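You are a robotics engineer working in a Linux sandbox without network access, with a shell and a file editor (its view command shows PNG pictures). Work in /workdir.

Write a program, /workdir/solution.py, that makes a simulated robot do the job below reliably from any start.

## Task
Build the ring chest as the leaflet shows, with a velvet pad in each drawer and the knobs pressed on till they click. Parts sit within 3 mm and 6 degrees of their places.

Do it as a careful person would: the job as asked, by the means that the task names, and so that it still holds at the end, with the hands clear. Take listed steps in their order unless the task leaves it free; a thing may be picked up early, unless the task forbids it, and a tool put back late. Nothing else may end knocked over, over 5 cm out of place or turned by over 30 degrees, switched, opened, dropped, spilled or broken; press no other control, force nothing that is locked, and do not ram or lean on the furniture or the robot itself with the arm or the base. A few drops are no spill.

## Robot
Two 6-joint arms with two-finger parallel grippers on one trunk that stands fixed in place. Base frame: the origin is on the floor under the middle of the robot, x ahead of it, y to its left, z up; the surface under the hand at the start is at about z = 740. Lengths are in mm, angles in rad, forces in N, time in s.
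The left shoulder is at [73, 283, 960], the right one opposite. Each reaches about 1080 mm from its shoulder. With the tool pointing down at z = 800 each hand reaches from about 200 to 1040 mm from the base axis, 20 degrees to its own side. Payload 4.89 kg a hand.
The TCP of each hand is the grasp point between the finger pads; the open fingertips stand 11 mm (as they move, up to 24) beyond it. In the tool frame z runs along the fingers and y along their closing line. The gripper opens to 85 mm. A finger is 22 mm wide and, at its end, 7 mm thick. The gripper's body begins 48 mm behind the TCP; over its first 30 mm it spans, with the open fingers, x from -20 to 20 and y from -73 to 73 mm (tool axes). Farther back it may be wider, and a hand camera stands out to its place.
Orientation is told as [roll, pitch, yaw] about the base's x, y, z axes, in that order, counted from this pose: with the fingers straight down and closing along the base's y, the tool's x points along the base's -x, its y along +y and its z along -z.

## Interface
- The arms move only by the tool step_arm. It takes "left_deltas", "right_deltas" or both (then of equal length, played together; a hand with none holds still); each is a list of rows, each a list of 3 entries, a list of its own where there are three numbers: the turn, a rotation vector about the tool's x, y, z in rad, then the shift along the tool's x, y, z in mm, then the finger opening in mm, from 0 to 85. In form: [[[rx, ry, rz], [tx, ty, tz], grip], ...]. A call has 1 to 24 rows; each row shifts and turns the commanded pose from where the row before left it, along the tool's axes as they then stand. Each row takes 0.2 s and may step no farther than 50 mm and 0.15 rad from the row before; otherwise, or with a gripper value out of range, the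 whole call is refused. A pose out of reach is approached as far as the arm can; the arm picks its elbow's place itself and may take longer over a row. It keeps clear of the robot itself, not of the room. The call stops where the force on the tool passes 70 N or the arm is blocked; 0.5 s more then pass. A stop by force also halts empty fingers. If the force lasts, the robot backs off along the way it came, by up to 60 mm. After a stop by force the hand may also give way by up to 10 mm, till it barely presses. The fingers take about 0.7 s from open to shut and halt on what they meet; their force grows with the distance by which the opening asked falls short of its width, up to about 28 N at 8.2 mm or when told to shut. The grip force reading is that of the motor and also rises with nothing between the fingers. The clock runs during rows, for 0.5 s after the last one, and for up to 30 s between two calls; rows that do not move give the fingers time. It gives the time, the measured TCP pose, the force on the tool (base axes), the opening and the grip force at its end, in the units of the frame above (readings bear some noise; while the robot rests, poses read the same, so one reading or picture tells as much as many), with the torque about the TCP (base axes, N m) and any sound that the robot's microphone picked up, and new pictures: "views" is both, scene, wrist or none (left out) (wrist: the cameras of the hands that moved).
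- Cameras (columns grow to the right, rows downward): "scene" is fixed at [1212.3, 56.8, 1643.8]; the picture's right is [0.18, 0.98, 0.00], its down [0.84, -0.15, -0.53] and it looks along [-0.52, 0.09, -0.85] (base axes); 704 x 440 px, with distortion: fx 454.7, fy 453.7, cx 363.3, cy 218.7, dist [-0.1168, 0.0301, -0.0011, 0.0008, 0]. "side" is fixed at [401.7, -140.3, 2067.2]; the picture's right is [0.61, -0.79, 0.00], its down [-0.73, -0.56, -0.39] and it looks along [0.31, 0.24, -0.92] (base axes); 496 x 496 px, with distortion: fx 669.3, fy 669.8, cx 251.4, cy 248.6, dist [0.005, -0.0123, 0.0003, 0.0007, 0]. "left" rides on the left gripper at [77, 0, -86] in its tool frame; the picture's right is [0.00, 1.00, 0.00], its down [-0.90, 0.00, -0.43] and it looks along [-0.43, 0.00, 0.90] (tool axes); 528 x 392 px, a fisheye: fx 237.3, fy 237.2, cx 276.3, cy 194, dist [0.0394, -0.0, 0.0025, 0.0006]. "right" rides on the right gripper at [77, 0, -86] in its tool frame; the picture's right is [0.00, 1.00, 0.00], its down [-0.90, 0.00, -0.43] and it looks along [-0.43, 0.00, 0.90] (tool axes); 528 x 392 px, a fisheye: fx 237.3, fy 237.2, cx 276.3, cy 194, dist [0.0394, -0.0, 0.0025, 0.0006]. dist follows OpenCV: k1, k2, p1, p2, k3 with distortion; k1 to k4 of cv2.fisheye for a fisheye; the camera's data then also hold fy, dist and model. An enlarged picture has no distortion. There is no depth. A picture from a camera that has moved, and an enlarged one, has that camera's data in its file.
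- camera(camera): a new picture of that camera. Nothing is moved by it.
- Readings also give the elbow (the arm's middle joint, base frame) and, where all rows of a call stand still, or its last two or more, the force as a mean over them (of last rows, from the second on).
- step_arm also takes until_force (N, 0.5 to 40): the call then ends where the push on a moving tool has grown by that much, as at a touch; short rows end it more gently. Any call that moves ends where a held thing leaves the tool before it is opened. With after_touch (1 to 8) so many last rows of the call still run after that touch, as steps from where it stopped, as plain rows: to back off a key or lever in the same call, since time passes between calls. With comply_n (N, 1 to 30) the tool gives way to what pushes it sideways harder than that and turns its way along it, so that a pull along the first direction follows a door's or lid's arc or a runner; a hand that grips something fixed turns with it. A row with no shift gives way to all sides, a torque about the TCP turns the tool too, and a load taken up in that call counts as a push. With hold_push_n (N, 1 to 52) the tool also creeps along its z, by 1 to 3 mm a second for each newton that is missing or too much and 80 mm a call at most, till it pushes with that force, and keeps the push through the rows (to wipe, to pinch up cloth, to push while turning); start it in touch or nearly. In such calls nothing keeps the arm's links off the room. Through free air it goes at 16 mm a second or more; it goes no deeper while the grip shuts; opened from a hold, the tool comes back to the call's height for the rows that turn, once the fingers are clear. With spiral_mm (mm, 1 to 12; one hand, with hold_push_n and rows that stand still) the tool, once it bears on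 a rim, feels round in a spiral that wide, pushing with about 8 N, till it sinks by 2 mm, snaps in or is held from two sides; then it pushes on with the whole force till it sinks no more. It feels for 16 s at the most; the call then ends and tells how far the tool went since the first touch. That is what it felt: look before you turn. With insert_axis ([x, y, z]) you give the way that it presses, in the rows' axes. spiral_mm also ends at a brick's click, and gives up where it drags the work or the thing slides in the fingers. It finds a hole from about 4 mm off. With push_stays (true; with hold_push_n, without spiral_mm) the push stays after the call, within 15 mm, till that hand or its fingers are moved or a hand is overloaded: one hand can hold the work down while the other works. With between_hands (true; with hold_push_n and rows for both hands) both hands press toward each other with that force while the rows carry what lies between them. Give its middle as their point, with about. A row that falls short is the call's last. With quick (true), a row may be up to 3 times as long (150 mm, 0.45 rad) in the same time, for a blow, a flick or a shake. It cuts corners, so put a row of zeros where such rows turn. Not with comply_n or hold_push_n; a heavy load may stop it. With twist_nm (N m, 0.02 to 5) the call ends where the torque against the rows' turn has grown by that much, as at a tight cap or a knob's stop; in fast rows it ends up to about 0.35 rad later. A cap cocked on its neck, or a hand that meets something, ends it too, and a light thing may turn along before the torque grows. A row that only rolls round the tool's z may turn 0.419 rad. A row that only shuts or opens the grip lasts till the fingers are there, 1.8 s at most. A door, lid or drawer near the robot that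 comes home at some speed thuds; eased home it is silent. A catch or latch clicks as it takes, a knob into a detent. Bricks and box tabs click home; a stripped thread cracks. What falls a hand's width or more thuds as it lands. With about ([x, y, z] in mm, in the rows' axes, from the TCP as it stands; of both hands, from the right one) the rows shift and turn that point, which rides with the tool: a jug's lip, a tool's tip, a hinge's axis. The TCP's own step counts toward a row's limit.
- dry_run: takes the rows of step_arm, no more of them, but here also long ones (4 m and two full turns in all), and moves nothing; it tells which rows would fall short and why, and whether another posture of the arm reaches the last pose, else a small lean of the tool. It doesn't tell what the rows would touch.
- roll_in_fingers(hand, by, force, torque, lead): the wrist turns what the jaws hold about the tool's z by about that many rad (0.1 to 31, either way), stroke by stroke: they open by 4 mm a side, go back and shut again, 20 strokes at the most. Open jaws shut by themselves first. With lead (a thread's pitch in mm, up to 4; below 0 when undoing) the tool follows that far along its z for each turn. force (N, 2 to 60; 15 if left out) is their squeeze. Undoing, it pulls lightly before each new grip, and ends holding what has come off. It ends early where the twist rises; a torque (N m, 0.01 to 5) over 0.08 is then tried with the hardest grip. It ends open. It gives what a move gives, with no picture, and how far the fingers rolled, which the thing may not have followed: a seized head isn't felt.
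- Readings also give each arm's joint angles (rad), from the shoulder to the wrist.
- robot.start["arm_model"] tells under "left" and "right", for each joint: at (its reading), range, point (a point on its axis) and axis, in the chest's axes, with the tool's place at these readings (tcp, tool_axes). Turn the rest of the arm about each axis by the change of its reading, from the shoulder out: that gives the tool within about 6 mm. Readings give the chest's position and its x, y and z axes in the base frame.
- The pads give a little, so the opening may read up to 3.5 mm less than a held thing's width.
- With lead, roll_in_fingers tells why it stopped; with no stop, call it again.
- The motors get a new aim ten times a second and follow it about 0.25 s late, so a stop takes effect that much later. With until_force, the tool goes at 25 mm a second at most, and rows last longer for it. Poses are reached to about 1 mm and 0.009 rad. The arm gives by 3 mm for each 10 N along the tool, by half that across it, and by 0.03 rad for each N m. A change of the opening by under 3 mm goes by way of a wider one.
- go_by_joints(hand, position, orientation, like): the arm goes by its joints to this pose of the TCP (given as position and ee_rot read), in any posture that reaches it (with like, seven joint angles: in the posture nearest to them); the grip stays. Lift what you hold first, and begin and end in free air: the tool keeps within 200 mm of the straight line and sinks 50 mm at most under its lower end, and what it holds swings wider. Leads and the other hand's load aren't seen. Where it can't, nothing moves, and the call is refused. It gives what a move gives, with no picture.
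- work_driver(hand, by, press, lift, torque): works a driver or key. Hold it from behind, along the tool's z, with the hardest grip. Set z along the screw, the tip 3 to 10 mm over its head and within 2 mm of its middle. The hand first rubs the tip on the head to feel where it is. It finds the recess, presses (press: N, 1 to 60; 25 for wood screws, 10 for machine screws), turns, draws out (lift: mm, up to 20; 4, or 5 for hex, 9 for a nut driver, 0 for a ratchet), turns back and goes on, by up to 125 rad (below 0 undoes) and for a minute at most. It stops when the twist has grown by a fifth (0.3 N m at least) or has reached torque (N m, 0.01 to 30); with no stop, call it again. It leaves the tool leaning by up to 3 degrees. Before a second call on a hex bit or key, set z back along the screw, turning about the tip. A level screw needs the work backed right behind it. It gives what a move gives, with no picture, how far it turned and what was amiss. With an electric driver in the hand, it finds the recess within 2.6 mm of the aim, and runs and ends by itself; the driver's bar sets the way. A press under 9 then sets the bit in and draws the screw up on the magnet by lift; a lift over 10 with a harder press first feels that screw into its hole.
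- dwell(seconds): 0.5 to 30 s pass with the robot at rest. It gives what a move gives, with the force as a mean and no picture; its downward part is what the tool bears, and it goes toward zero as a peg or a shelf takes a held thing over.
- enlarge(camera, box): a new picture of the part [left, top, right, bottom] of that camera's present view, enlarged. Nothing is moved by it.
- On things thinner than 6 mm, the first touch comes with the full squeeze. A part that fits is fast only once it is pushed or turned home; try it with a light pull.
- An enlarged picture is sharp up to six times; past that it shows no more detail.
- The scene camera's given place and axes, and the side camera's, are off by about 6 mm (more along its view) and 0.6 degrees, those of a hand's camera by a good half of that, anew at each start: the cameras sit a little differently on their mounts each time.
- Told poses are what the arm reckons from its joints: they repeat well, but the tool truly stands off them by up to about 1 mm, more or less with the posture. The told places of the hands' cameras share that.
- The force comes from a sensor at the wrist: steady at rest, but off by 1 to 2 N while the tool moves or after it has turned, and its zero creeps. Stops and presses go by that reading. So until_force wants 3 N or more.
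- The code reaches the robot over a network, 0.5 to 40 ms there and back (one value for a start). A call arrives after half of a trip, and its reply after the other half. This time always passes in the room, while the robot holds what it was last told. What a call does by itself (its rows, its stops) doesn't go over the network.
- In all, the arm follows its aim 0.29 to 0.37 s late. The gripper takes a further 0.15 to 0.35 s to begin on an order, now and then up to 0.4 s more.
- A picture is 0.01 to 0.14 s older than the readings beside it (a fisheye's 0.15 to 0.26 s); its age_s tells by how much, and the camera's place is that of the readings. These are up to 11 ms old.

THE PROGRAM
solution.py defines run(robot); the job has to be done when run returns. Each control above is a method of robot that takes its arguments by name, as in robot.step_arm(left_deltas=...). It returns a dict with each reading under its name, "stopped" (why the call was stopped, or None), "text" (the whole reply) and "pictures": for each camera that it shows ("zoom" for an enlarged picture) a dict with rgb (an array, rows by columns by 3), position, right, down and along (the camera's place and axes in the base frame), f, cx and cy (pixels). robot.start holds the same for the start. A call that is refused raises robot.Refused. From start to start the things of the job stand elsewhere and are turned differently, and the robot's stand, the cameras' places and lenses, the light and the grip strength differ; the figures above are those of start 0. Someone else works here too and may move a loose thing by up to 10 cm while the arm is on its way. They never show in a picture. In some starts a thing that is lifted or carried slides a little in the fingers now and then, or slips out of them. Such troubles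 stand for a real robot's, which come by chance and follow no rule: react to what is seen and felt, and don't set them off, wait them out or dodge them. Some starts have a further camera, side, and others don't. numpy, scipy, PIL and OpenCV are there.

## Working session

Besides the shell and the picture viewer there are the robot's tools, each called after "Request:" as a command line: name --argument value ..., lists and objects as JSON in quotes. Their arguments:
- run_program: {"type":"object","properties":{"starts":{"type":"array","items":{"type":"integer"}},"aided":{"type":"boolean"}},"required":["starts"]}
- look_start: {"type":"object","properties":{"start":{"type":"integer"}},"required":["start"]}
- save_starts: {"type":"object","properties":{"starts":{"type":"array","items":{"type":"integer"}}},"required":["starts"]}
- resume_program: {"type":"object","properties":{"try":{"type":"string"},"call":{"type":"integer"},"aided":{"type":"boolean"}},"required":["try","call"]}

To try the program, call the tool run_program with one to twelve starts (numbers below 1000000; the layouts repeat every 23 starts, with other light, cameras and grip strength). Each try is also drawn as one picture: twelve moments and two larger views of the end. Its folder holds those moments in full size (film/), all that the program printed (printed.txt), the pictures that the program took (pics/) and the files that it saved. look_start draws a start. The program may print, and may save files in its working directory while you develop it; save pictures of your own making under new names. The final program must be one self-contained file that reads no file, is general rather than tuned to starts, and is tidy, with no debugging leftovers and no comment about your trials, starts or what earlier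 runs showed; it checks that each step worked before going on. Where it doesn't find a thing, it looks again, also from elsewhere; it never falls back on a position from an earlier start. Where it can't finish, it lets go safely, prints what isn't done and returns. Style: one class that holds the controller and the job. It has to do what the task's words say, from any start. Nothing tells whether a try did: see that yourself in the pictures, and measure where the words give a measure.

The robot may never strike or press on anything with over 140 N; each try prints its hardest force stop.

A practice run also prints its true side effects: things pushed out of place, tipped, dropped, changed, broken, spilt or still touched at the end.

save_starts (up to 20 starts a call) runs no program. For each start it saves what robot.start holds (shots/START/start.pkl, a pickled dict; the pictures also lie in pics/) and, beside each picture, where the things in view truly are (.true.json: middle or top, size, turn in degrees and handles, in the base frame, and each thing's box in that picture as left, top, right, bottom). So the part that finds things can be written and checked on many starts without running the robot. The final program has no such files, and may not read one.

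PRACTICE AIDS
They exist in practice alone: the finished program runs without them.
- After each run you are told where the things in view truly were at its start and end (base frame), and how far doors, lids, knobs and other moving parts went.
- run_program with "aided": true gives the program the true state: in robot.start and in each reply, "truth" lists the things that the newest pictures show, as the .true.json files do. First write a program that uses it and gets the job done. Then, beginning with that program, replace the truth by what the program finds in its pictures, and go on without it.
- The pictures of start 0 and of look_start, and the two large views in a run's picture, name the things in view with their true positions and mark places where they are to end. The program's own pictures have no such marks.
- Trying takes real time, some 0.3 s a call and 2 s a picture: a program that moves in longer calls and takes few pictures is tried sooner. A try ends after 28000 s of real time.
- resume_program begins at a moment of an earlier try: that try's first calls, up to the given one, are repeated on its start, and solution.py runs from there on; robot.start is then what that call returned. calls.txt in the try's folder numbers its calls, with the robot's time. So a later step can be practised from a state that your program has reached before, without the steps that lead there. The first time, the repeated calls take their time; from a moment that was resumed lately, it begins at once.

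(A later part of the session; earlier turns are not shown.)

View /workdir/v/sc0.png

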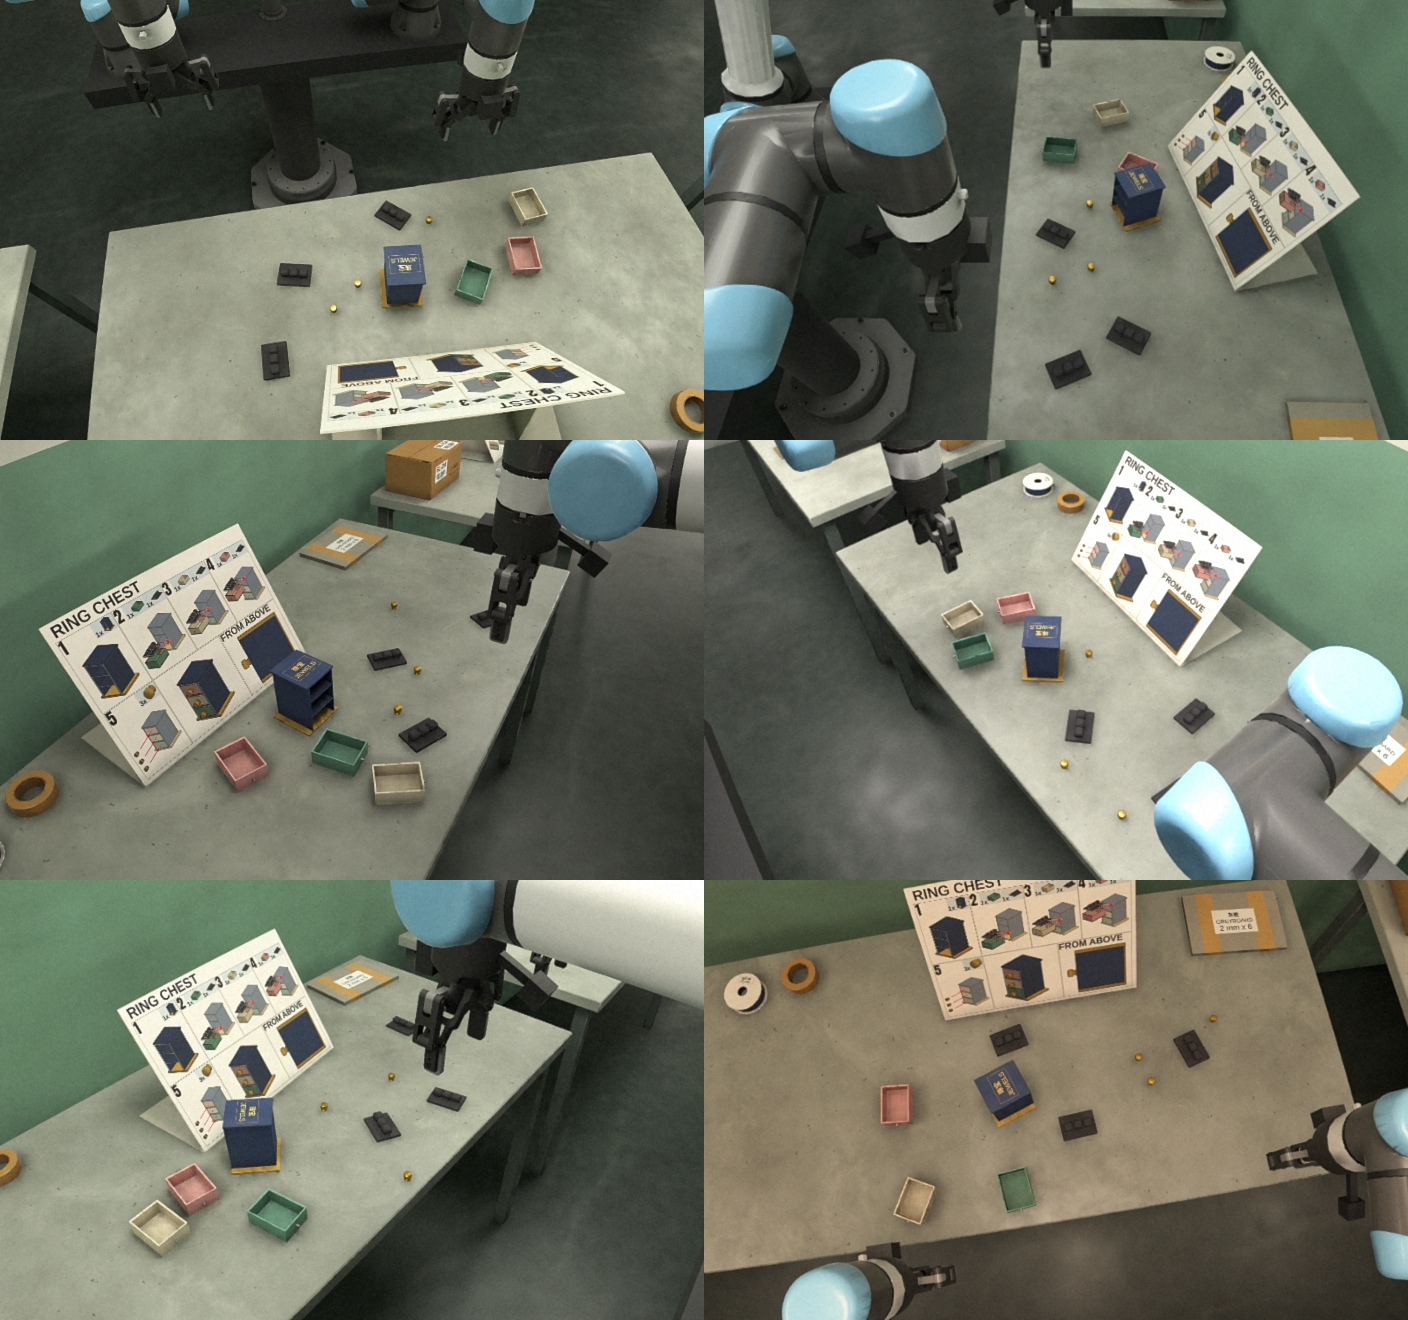

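View /workdir/v/sc1.png

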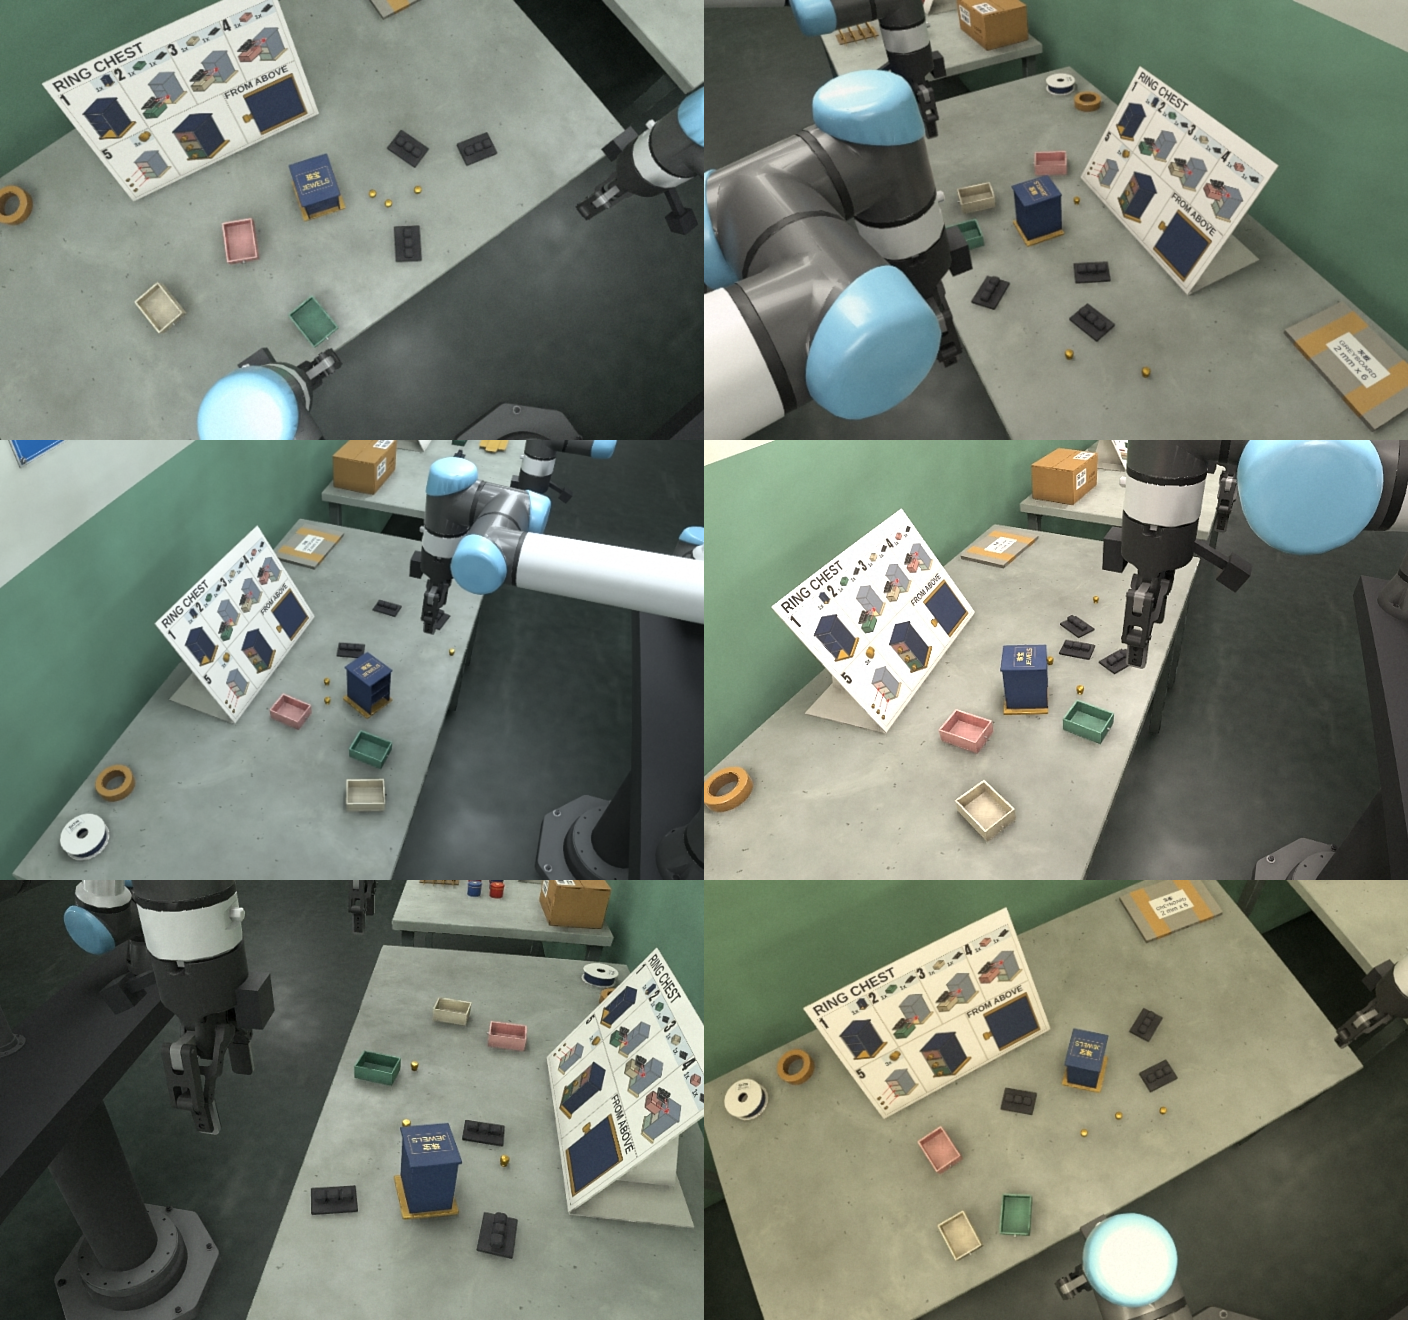

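View /workdir/v/sc2.png

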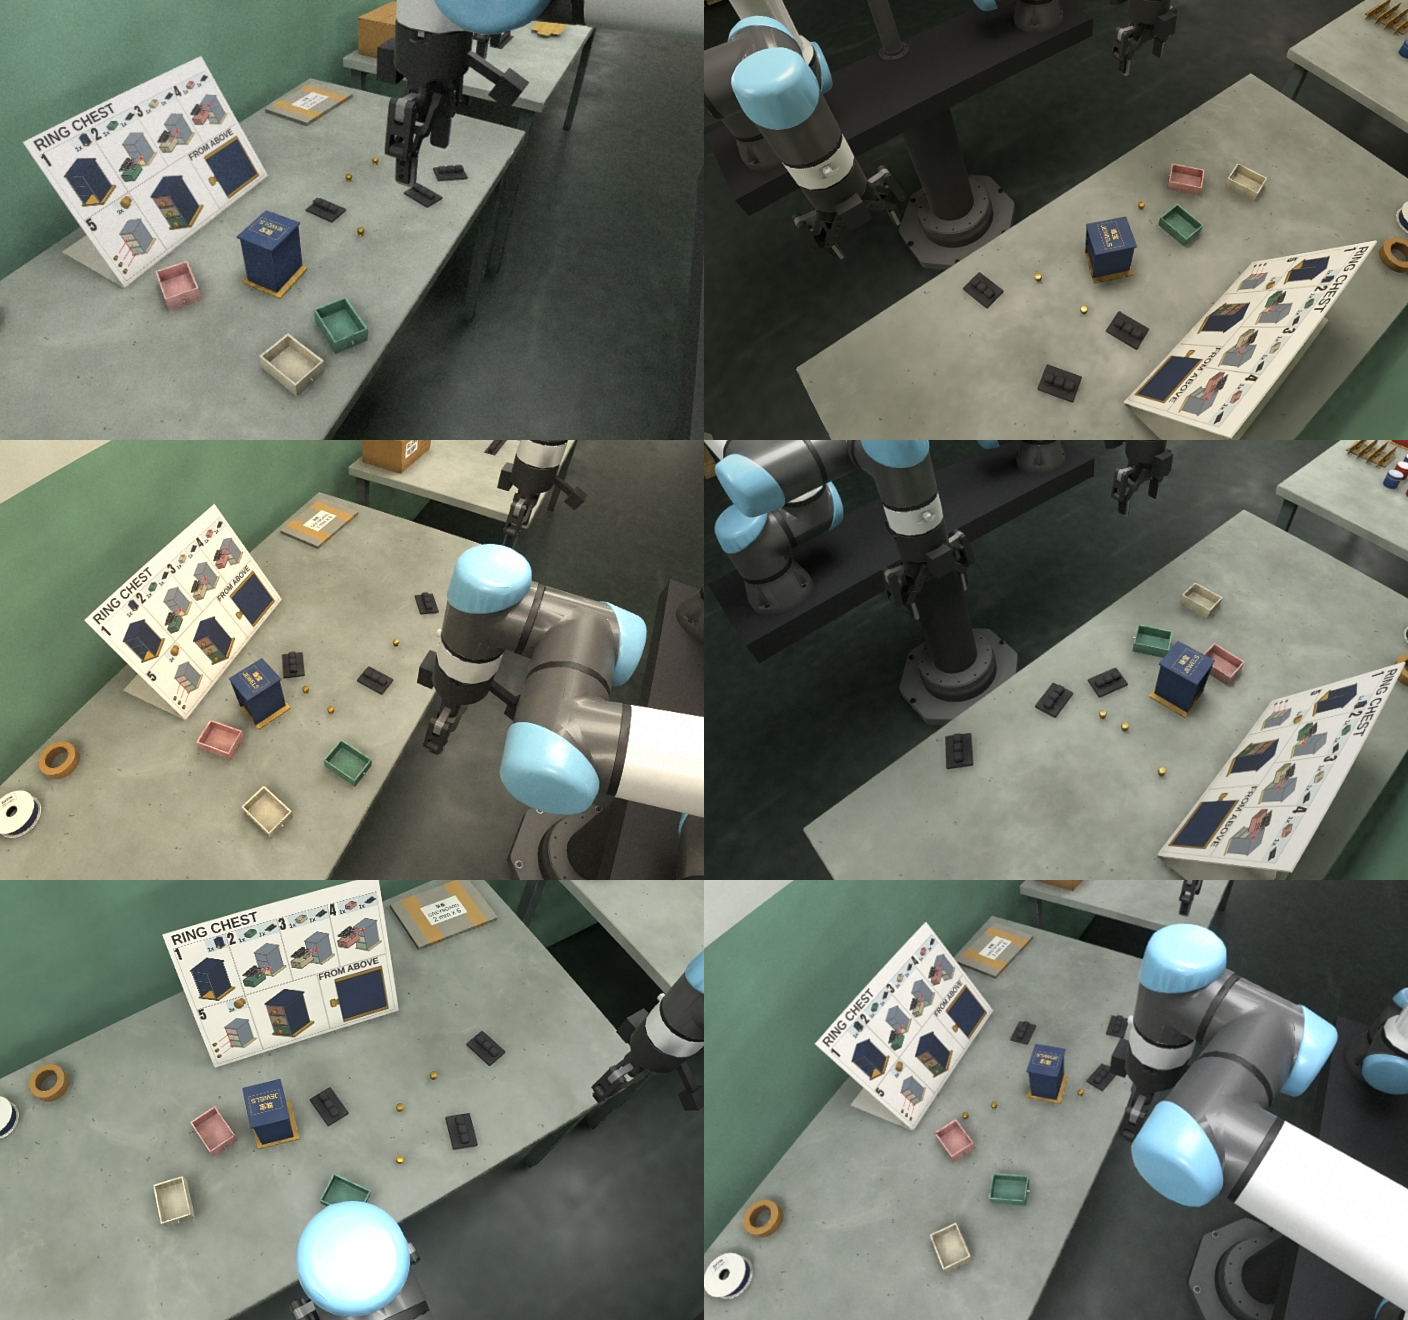

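View /workdir/v/sc3.png

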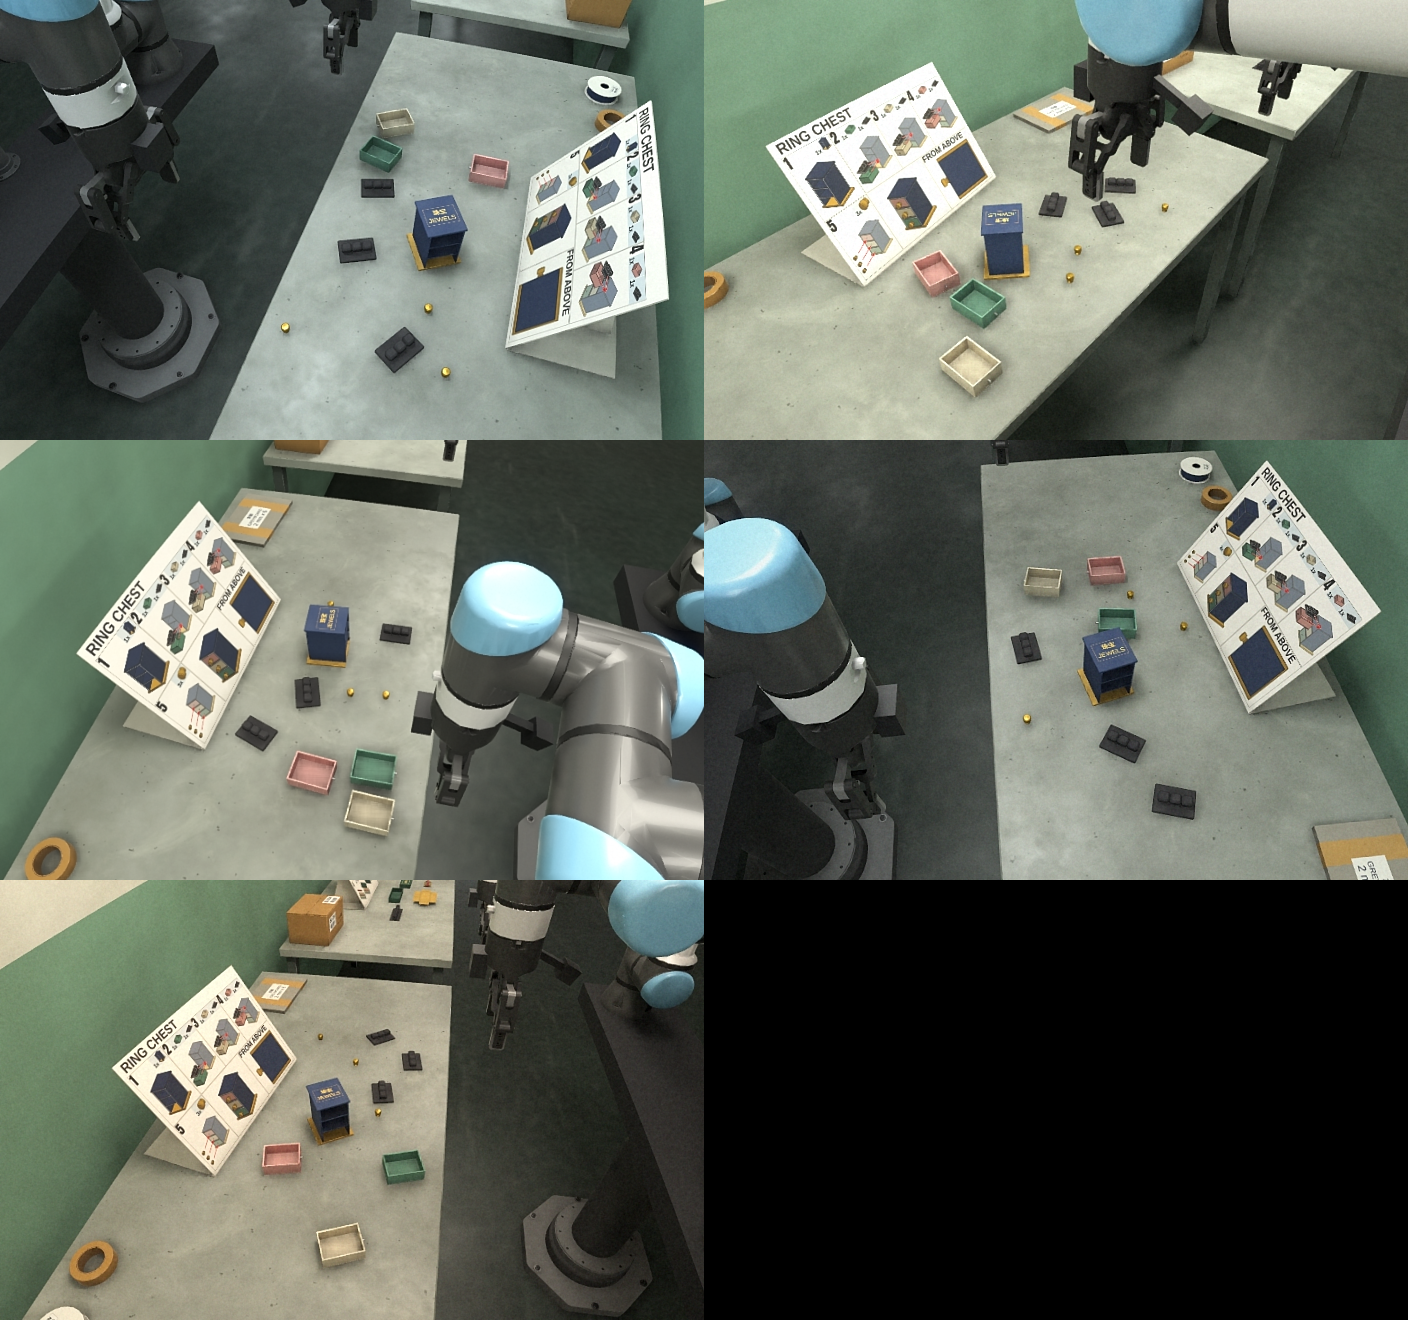

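```bash
cd /workdir; cat > solution.py <<'E'
import numpy as np, pickle
def run(robot):
    r=robot.enlarge(camera='scene', box=[30,0,330,210]); print(r['text']); print({k:v for k,v in r['pictures']['zoom'].items() if k!='rgb'}, r['pictures']['zoom']['rgb'].shape)
    robot.enlarge(camera='scene', box=[40,50,200,150])
    robot.enlarge(camera='scene', box=[150,0,310,110])
    robot.enlarge(camera='scene', box=[90,90,250,205])
    robot.enlarge(camera='scene', box=[270,140,370,230])
    robot.enlarge(camera='scene', box=[280,290,350,350])
    r=robot.enlarge(camera='scene', box=[350,120,440,220])
    print(r.keys())
    print([a for a in dir(robot) if not a.startswith('_')])
E
```

```text
(no output)
```

Request:
run_program --starts '[6]'

```text
start 6: the program ran to its end; ended at 0 s after 7 calls; force stops 0; side effects: none; picture: runs/003_start6/film.png
truly, at the start (base frame, mm): ring chest case middle [923.0, 65.0, 796.0], turned -107.0 degrees; ring drawer middle [716.0, 213.0, 755.0], turned -85.0 degrees; velvet ring pad middle [739.0, -22.0, 751.0], turned 57.0 degrees; ring drawer middle [906.0, 442.0, 755.0], turned -83.0 degrees; velvet ring pad middle [898.0, -140.0, 751.0], turned 108.0 degrees; ring drawer middle [926.0, 245.0, 755.0], turned -115.0 degrees; velvet ring pad middle [816.0, -256.0, 751.0], turned 167.0 degrees; brass drawer knob middle [815.0, -102.0, 748.0], turned 134.0 degrees; brass drawer knob middle [860.0, -24.0, 748.0], turned 105.0 degrees; brass drawer knob middle [826.0, -38.0, 748.0], turned -175.0 degrees
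truly, at the end (base frame, mm): ring chest case middle [923.0, 65.0, 796.0], turned -107.0 degrees; ring drawer middle [716.0, 213.0, 755.0], turned -85.0 degrees; velvet ring pad middle [739.0, -22.0, 751.0], turned 57.0 degrees; ring drawer middle [906.0, 442.0, 755.0], turned -83.0 degrees; velvet ring pad middle [898.0, -140.0, 751.0], turned 108.0 degrees; ring drawer middle [926.0, 245.0, 755.0], turned -115.0 degrees; velvet ring pad middle [816.0, -256.0, 751.0], turned 167.0 degrees; brass drawer knob middle [815.0, -102.0, 748.0], turned 134.0 degrees; brass drawer knob middle [860.0, -24.0, 748.0], turned 105.0 degrees; brass drawer knob middle [826.0, -38.0, 748.0], turned -175.0 degrees
1.97 times; it has an f, cx and cy of its own
{'position': array([ 639.5,  169.3, 1819.6]), 'right': array([-0.5716, -0.8205,  0.    ]), 'down': array([-0.802 ,  0.5587, -0.2115]), 'along': array([ 0.1735, -0.1209, -0.9774]), 'f': 1088.2, 'cx': 734.6, 'cy': 458.8, 'age_s': 0.105} (442, 704, 3)
dict_keys(['stopped', 'text', '4.38 times; it has an f, cx and cy of its own', 'pictures'])
['Refused', 'start']
```

```bash
cd /workdir; ls -R runs/003_start6 | head -50; cat runs/003_start6/calls.txt; python3 -c "
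from PIL import Image
import glob
fs=sorted(glob.glob('runs/003_start6/pics/*zoom*.png'))
print(fs,[Image.open(f).size for f in fs])
W=Image.new('RGB',(1408,1000))
for i,f in enumerate(fs[:4]): W.paste(Image.open(f),((i%2)*704,(i//2)*500))
W.save('v/a.png')
W=Image.new('RGB',(1408,1400))
for i,f in enumerate(fs[4:]): W.paste(Image.open(f),((i%2)*704,(i//2)*700))
W.save('v/b.png')
"
```

```text
runs/003_start6:
calls.txt
film
film.png
pics
printed.txt
solution.py

runs/003_start6/film:
00_0s.png
01_0s.png
02_0s.png
03_0s.png
04_0s.png
05_0s.png
06_0s.png
07_0s.png
08_0s.png
09_0s.png
10_0s.png
11_0s.png

runs/003_start6/pics:
000_left.json
000_left.png
000_right.json
000_right.png
000_scene.json
000_scene.png
000_side.json
000_side.png
001_zoom.json
001_zoom.png
002_zoom.json
002_zoom.png
003_zoom.json
003_zoom.png
004_zoom.json
004_zoom.png
005_zoom.json
005_zoom.png
006_zoom.json
006_zoom.png
007_zoom.json
007_zoom.png
1 0.0 s enlarge
2 0.1 s enlarge
3 0.1 s enlarge
4 0.1 s enlarge
5 0.1 s enlarge
6 0.1 s enlarge
7 0.1 s enlarge
['runs/003_start6/pics/001_zoom.png', 'runs/003_start6/pics/002_zoom.png', 'runs/003_start6/pics/003_zoom.png', 'runs/003_start6/pics/004_zoom.png', 'runs/003_start6/pics/005_zoom.png', 'runs/003_start6/pics/006_zoom.png', 'runs/003_start6/pics/007_zoom.png'] [(704, 442), (704, 442), (704, 442), (704, 442), (704, 442), (704, 442), (704, 442)]
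```

View /workdir/v/a.png

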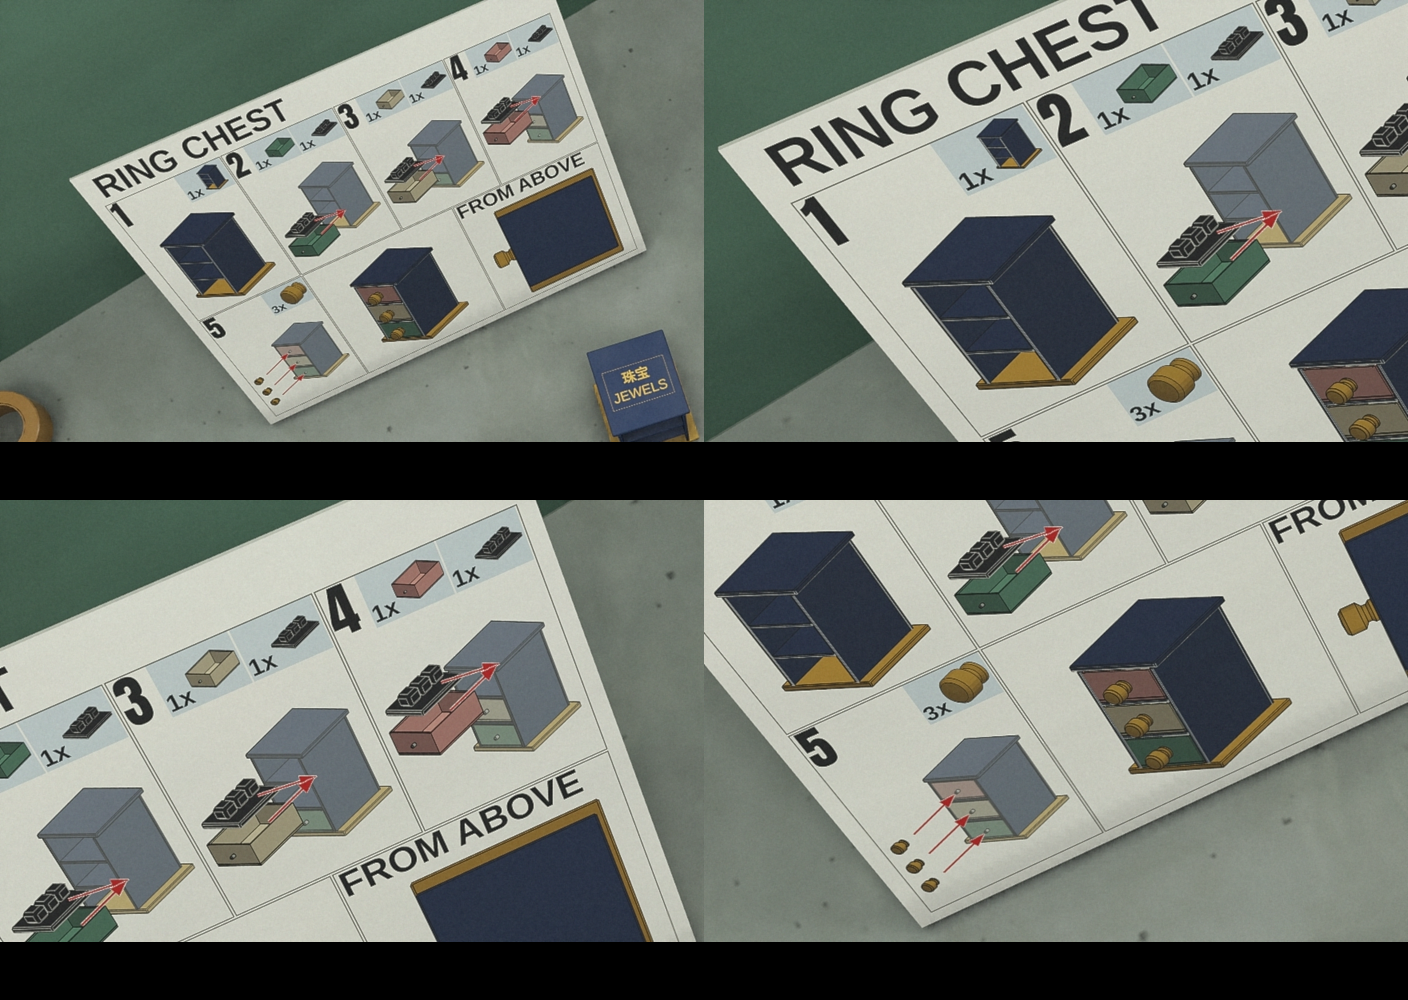

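View /workdir/v/b.png

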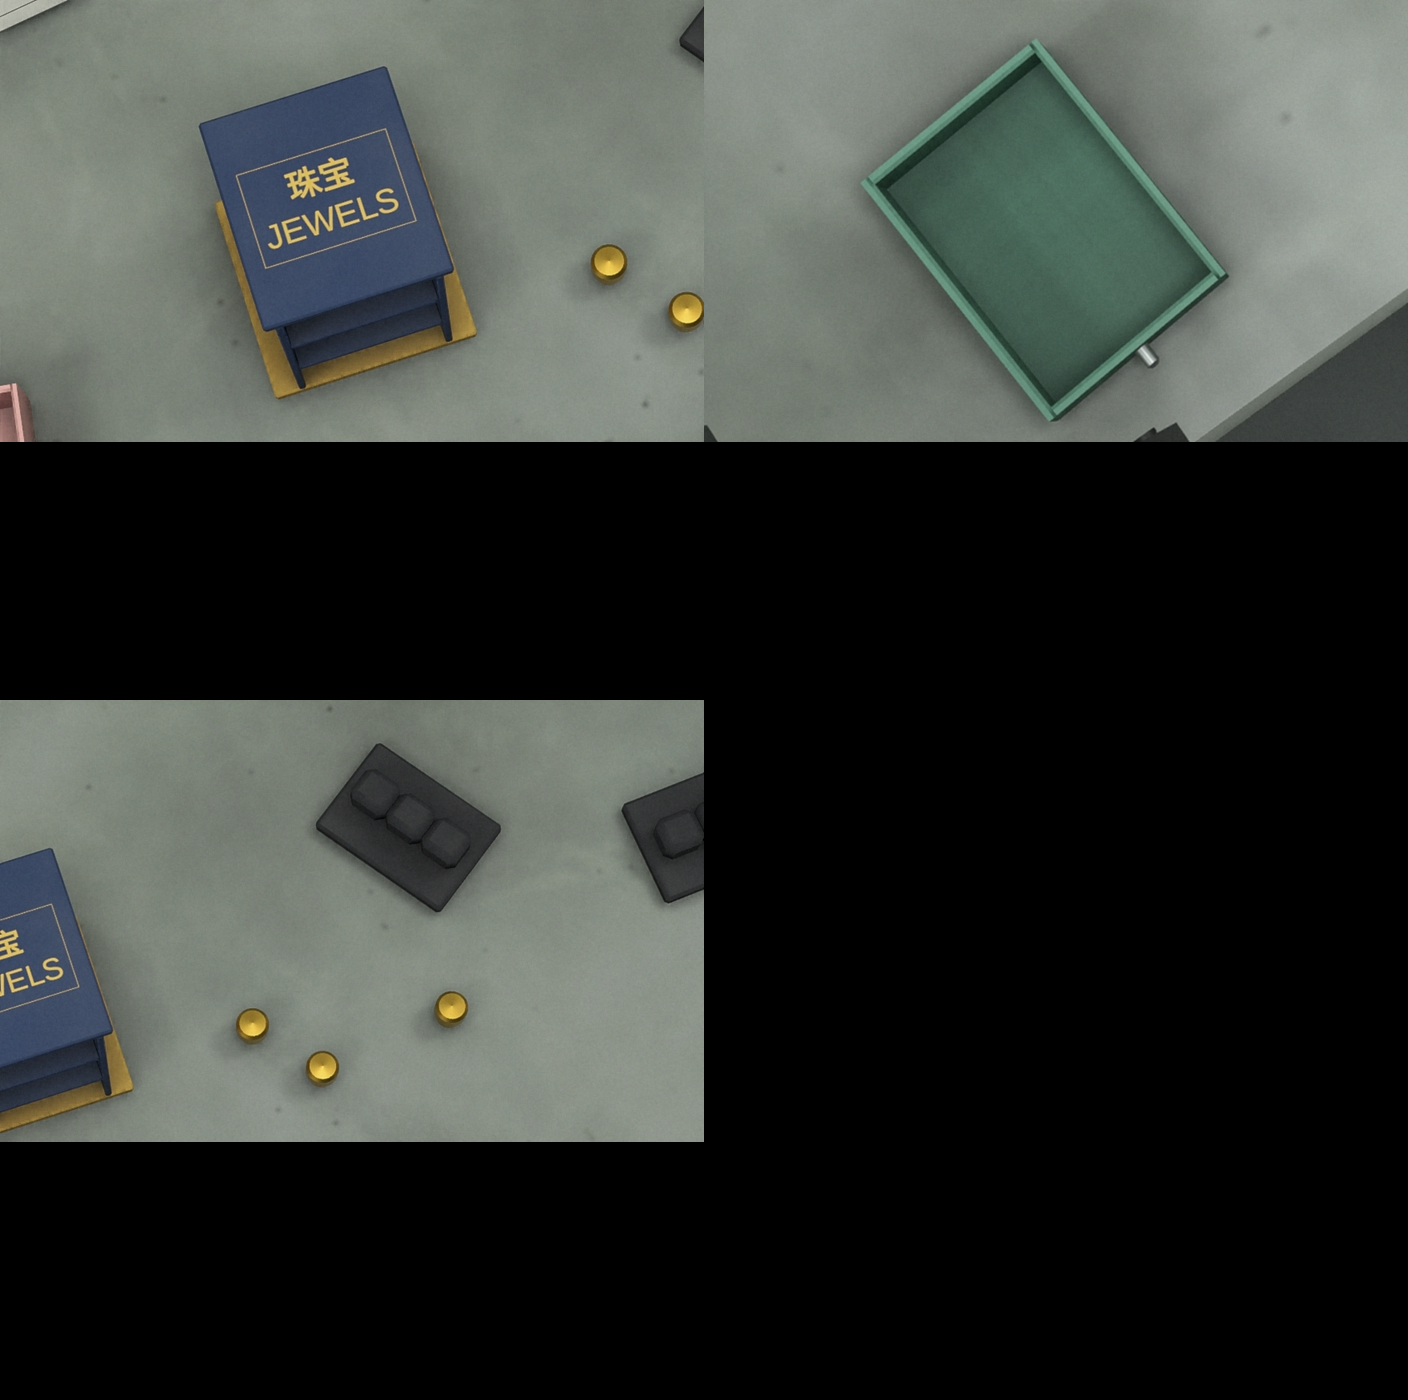

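```bash
cd /workdir; mkdir -p dev; cat > dev/lib.py <<'E'
import numpy as np, pickle, time
from scipy.spatial.transform import Rotation as Rot
R0=np.diag([-1.,1,-1])
def rotz(a): return Rot.from_rotvec([0,0,a]).as_matrix()
def roty(a): return Rot.from_rotvec([0,a,0]).as_matrix()
def toolR(yaw,tilt=0):
    # tilt>0: fingers point forward (along heading), camera goes low
    return rotz(np.radians(yaw))@roty(-np.radians(tilt))@R0
class D:
    def __init__(s,robot):
        s.r=robot; s.last=robot.start; s.grip={'left':85,'right':85}; s.log=[]
    def pose(s,h):
        return np.array(s.last[h+'_position']), Rot.from_euler('xyz',s.last[h+'_ee_rot']).as_matrix()@R0
    def call(s,**k):
        r=s.r.step_arm(**k); s.last={**s.last,**r}; s.rep=r
        if r['stopped']: print('STOPPED',r['stopped'])
        return r
    def goto(s,h,p,R=None,grip=None,step=40,**k):
        p0,Ra=s.pose(h); p=np.array(p,float)
        if R is None: R=Ra
        if grip is not None: s.grip[h]=grip
        rv=Rot.from_matrix(Ra.T@R).as_rotvec()
        n=int(max(1,np.ceil(np.linalg.norm(p-p0)/step),np.ceil(np.linalg.norm(rv)/0.14)))
        rows=[]; Rc=Ra
        for i in range(n):
            rows.append([(rv/n).tolist(),(Rc.T@(p-p0)/n).tolist(),s.grip[h]]); Rc=Rc@Rot.from_rotvec(rv/n).as_matrix()
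        for i in range(0,n,24):
            r=s.call(**{h+'_deltas':rows[i:i+24]},**k)
            if r['stopped']: break
        q,Rq=s.pose(h)
        print('goto',h,np.round(p,1),'err',np.round(q-p,2),np.round(Rot.from_matrix(Rq@R.T).as_rotvec(),4),'t',r['t'],'F',r[h+'_force'],'w',r[h+'_gripper_width'])
        return r
    def fingers(s,h,g):
        s.grip[h]=g
        r=s.call(**{h+'_deltas':[[[0,0,0],[0,0,0],g]]})
        print('fingers',g,r[h+'_gripper_width'],r[h+'_finger_force'],r['t'])
        return r
    def snap(s,cam,box=None,tag=''):
        t=time.time()
        if box is None: p=s.r.camera(camera=cam)['pictures'][cam]
        else: p=s.r.enlarge(camera=cam,box=[int(b) for b in box])['pictures']['zoom']
        s.log.append(dict(p,tag=tag,cam=cam,state={k:v for k,v in s.last.items() if k not in('pictures','text')}))
        print('snap',tag,p['rgb'].shape,p['f'],p['cx'],p['cy'],p['along'],round(time.time()-t,2))
        return p
    def save(s,n='log.pkl'): pickle.dump(s.log,open(n,'wb'))
def campose(target,yaw,tilt,dist):
    # tool pose whose camera looks along its axis at target from dist
    R=toolR(yaw,tilt); along=R@np.array([-.4317,0,.9021])
    return np.array(target)-along*dist-R@np.array([77,0,-86.]),R
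E
cat > dev/e1.py <<'E'
def run(robot):
    d=D(robot); h='left'
    d.snap(h,tag='full0')
    p,R=campose([923,65,800],-17,20,230); d.goto(h,p,R); print(d.rep['text'])
    d.goto(h,p,R)
    d.snap(h,tag='case_full'); d.snap(h,[196,124,356,264],'case')
    d.snap('scene',tag='scene')
    p,R=campose([716,213,755],5,-25,200); d.goto(h,p,R); d.snap(h,[206,144,346,244],'drawer_top')
    d.snap(h,[0,0,528,392],'wide'); d.snap(h,[100,200,450,392],'fingers')
    d.fingers(h,20); d.snap(h,[176,200,376,350],'fingers20'); d.snap(h,tag='full20')
    d.fingers(h,0); d.snap(h,[176,200,376,350],'fingers0')
    d.fingers(h,85)
    d.save()
E
cat dev/lib.py dev/e1.py > solution.py
```

```text
(no output)
```

Request:
run_program --starts '[6]'

```text
start 6: the program ran to its end; ended at 11 s after 16 calls; force stops 0; side effects: none; picture: runs/004_start6/film.png
truly, at the start (base frame, mm): ring chest case middle [923.0, 65.0, 796.0], turned -107.0 degrees; ring drawer middle [716.0, 213.0, 755.0], turned -85.0 degrees; velvet ring pad middle [739.0, -22.0, 751.0], turned 57.0 degrees; ring drawer middle [906.0, 442.0, 755.0], turned -83.0 degrees; velvet ring pad middle [898.0, -140.0, 751.0], turned 108.0 degrees; ring drawer middle [926.0, 245.0, 755.0], turned -115.0 degrees; velvet ring pad middle [816.0, -256.0, 751.0], turned 167.0 degrees; brass drawer knob middle [815.0, -102.0, 748.0], turned 134.0 degrees; brass drawer knob middle [860.0, -24.0, 748.0], turned 105.0 degrees; brass drawer knob middle [826.0, -38.0, 748.0], turned -175.0 degrees
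truly, at the end (base frame, mm): ring chest case middle [923.0, 65.0, 796.0], turned -107.0 degrees; ring drawer middle [716.0, 213.0, 755.0], turned -85.0 degrees; velvet ring pad middle [739.0, -22.0, 751.0], turned 57.0 degrees; ring drawer middle [906.0, 442.0, 755.0], turned -83.0 degrees; velvet ring pad middle [898.0, -140.0, 751.0], turned 108.0 degrees; ring drawer middle [926.0, 245.0, 755.0], turned -115.0 degrees; velvet ring pad middle [816.0, -256.0, 751.0], turned 167.0 degrees; brass drawer knob middle [815.0, -102.0, 748.0], turned 134.0 degrees; brass drawer knob middle [860.0, -24.0, 748.0], turned 105.0 degrees; brass drawer knob middle [826.0, -38.0, 748.0], turned -175.0 degrees; leaflet middle [1193.0, 159.0, 873.0], turned -98.0 degrees
snap full0 (392, 528, 3) 237.3 276.3 194.0 [ 0.4314 -0.0015 -0.9022] 1.89
goto left [863.2  83.3 906.5] err [-0.83 -0.27 -0.63] [-0.0018  0.0038 -0.0013] t 2.6 F [0.3, -0.3, 1.9] w 85.2
t: 2.6
left_position: [862.4, 83.0, 905.9]
left_ee_rot: [-0.003, -0.346, -0.297]
left_force: [0.3, -0.3, 1.9]
left_torque: [0.03, 0.11, 0.0]
left_gripper_width: 85.2
left_finger_force: 0.1
left_joint angles: [0.236, 0.845, 0.0, 1.098, 2.286, 1.546, -0.056]
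left_elbow: [367.2, 338.8, 1242.2]
right_position: [601.8, -250.9, 1057.7]
right_ee_rot: [0.0, 0.0, 0.0]
right_force: [0.0, 0.2, 0.3]
right_torque: [-0.02, 0.0, 0.0]
right_gripper_width: 85.2
right_finger_force: 0.0
right_joint angles: [0.065, 0.161, 0.0, 1.616, 1.775, 1.571, 0.066]
right_elbow: [126.9, -408.9, 1380.0]
left joints allow a turn about the tool's z of: [2.967, -2.967]
chest position: [0.2, -0.1, 960.2]
chest axes: [[1.0, -0.0001, -0.0001], [0.0001, 1.0, 0.0001], [0.0001, -0.0001, 1.0]]
goto left [863.2  83.3 906.5] err [-0.33  0.23  0.37] [ 0.0048 -0.0035 -0.0012] t 3.5 F [-0.1, -0.1, 0.7] w 85.2
snap case_full (392, 528, 3) 237.3 276.3 194.0 [ 0.6836 -0.2066 -0.7   ] 1.69
snap case (528, 528, 3) 736.6 264.8 263.8 [ 0.6836 -0.2066 -0.7   ] 1.53
snap scene (440, 704, 3) 551.1 363.3 218.7 [ 0.1735 -0.1209 -0.9774] 1.22
goto left [747.3 215.7 844.5] err [-0.22 -0.14  0.28] [-0.0062 -0.0019  0.0047] t 5.7 F [-0.9, 0.2, -0.4] w 85.2
snap drawer_top (528, 528, 3) 860.4 264.9 263.8 [ 0.0107 -0.0064 -0.9999] 1.46
snap wide (528, 528, 3) 123.1 263.8 263.8 [ 0.0106 -0.0062 -0.9999] 1.74
snap fingers (528, 528, 3) 222.5 266.9 110.9 [ 0.0102 -0.0057 -0.9999] 1.42
fingers 20 20.0 0.2 7.5
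snap fingers20 (528, 528, 3) 511.5 264.8 51.2 [ 0.0088 -0.0039 -1.    ] 1.71
snap full20 (392, 528, 3) 237.3 276.3 194.0 [ 0.0088 -0.0039 -1.    ] 1.33
fingers 0 0.0 32.1 8.8
snap fingers0 (528, 528, 3) 511.5 264.8 51.2 [ 0.0088 -0.0039 -1.    ] 1.98
fingers 85 84.8 0.1 10.8
```

```bash
cd /workdir; ls runs runs/*4_start6
```

```text
runs:
003_start6
004_start6

runs/004_start6:
calls.txt
film
film.png
log.pkl
pics
printed.txt
solution.py
```

```bash
cd /workdir; cat > dev/sheet.py <<'E'
import sys, pickle, numpy as np
from PIL import Image, ImageDraw
def sheet(ims,out,cols=3,size=528,tags=None,gain=1.0):
    rows=(len(ims)+cols-1)//cols
    W=Image.new('RGB',(cols*size,rows*size))
    for i,a in enumerate(ims):
        if gain!=1: a=(255*(a/255.)**(1/gain)).astype(np.uint8)
        im=Image.fromarray(a); k=size/max(im.size); im=im.resize((int(im.size[0]*k),int(im.size[1]*k)),Image.LANCZOS)
        if tags: ImageDraw.Draw(im).text((3,3),str(tags[i]),fill=(255,255,0))
        W.paste(im,((i%cols)*size,(i//cols)*size))
    W.save(out)
if __name__=='__main__':
    L=pickle.load(open(sys.argv[1],'rb'))
    idx=eval(sys.argv[2]) if len(sys.argv)>2 else range(len(L))
    idx=list(idx)
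    sheet([L[i]['rgb'] for i in idx],'v/a.png',tags=[f"{i} {L[i]['tag']}" for i in idx],cols=int(sys.argv[3]) if len(sys.argv)>3 else 3,size=int(sys.argv[4]) if len(sys.argv)>4 else 528,gain=float(sys.argv[5]) if len(sys.argv)>5 else 1.3)
E
python3 dev/sheet.py runs/004_start6/log.pkl "range(1,10)"
```

```text
(no output)
```

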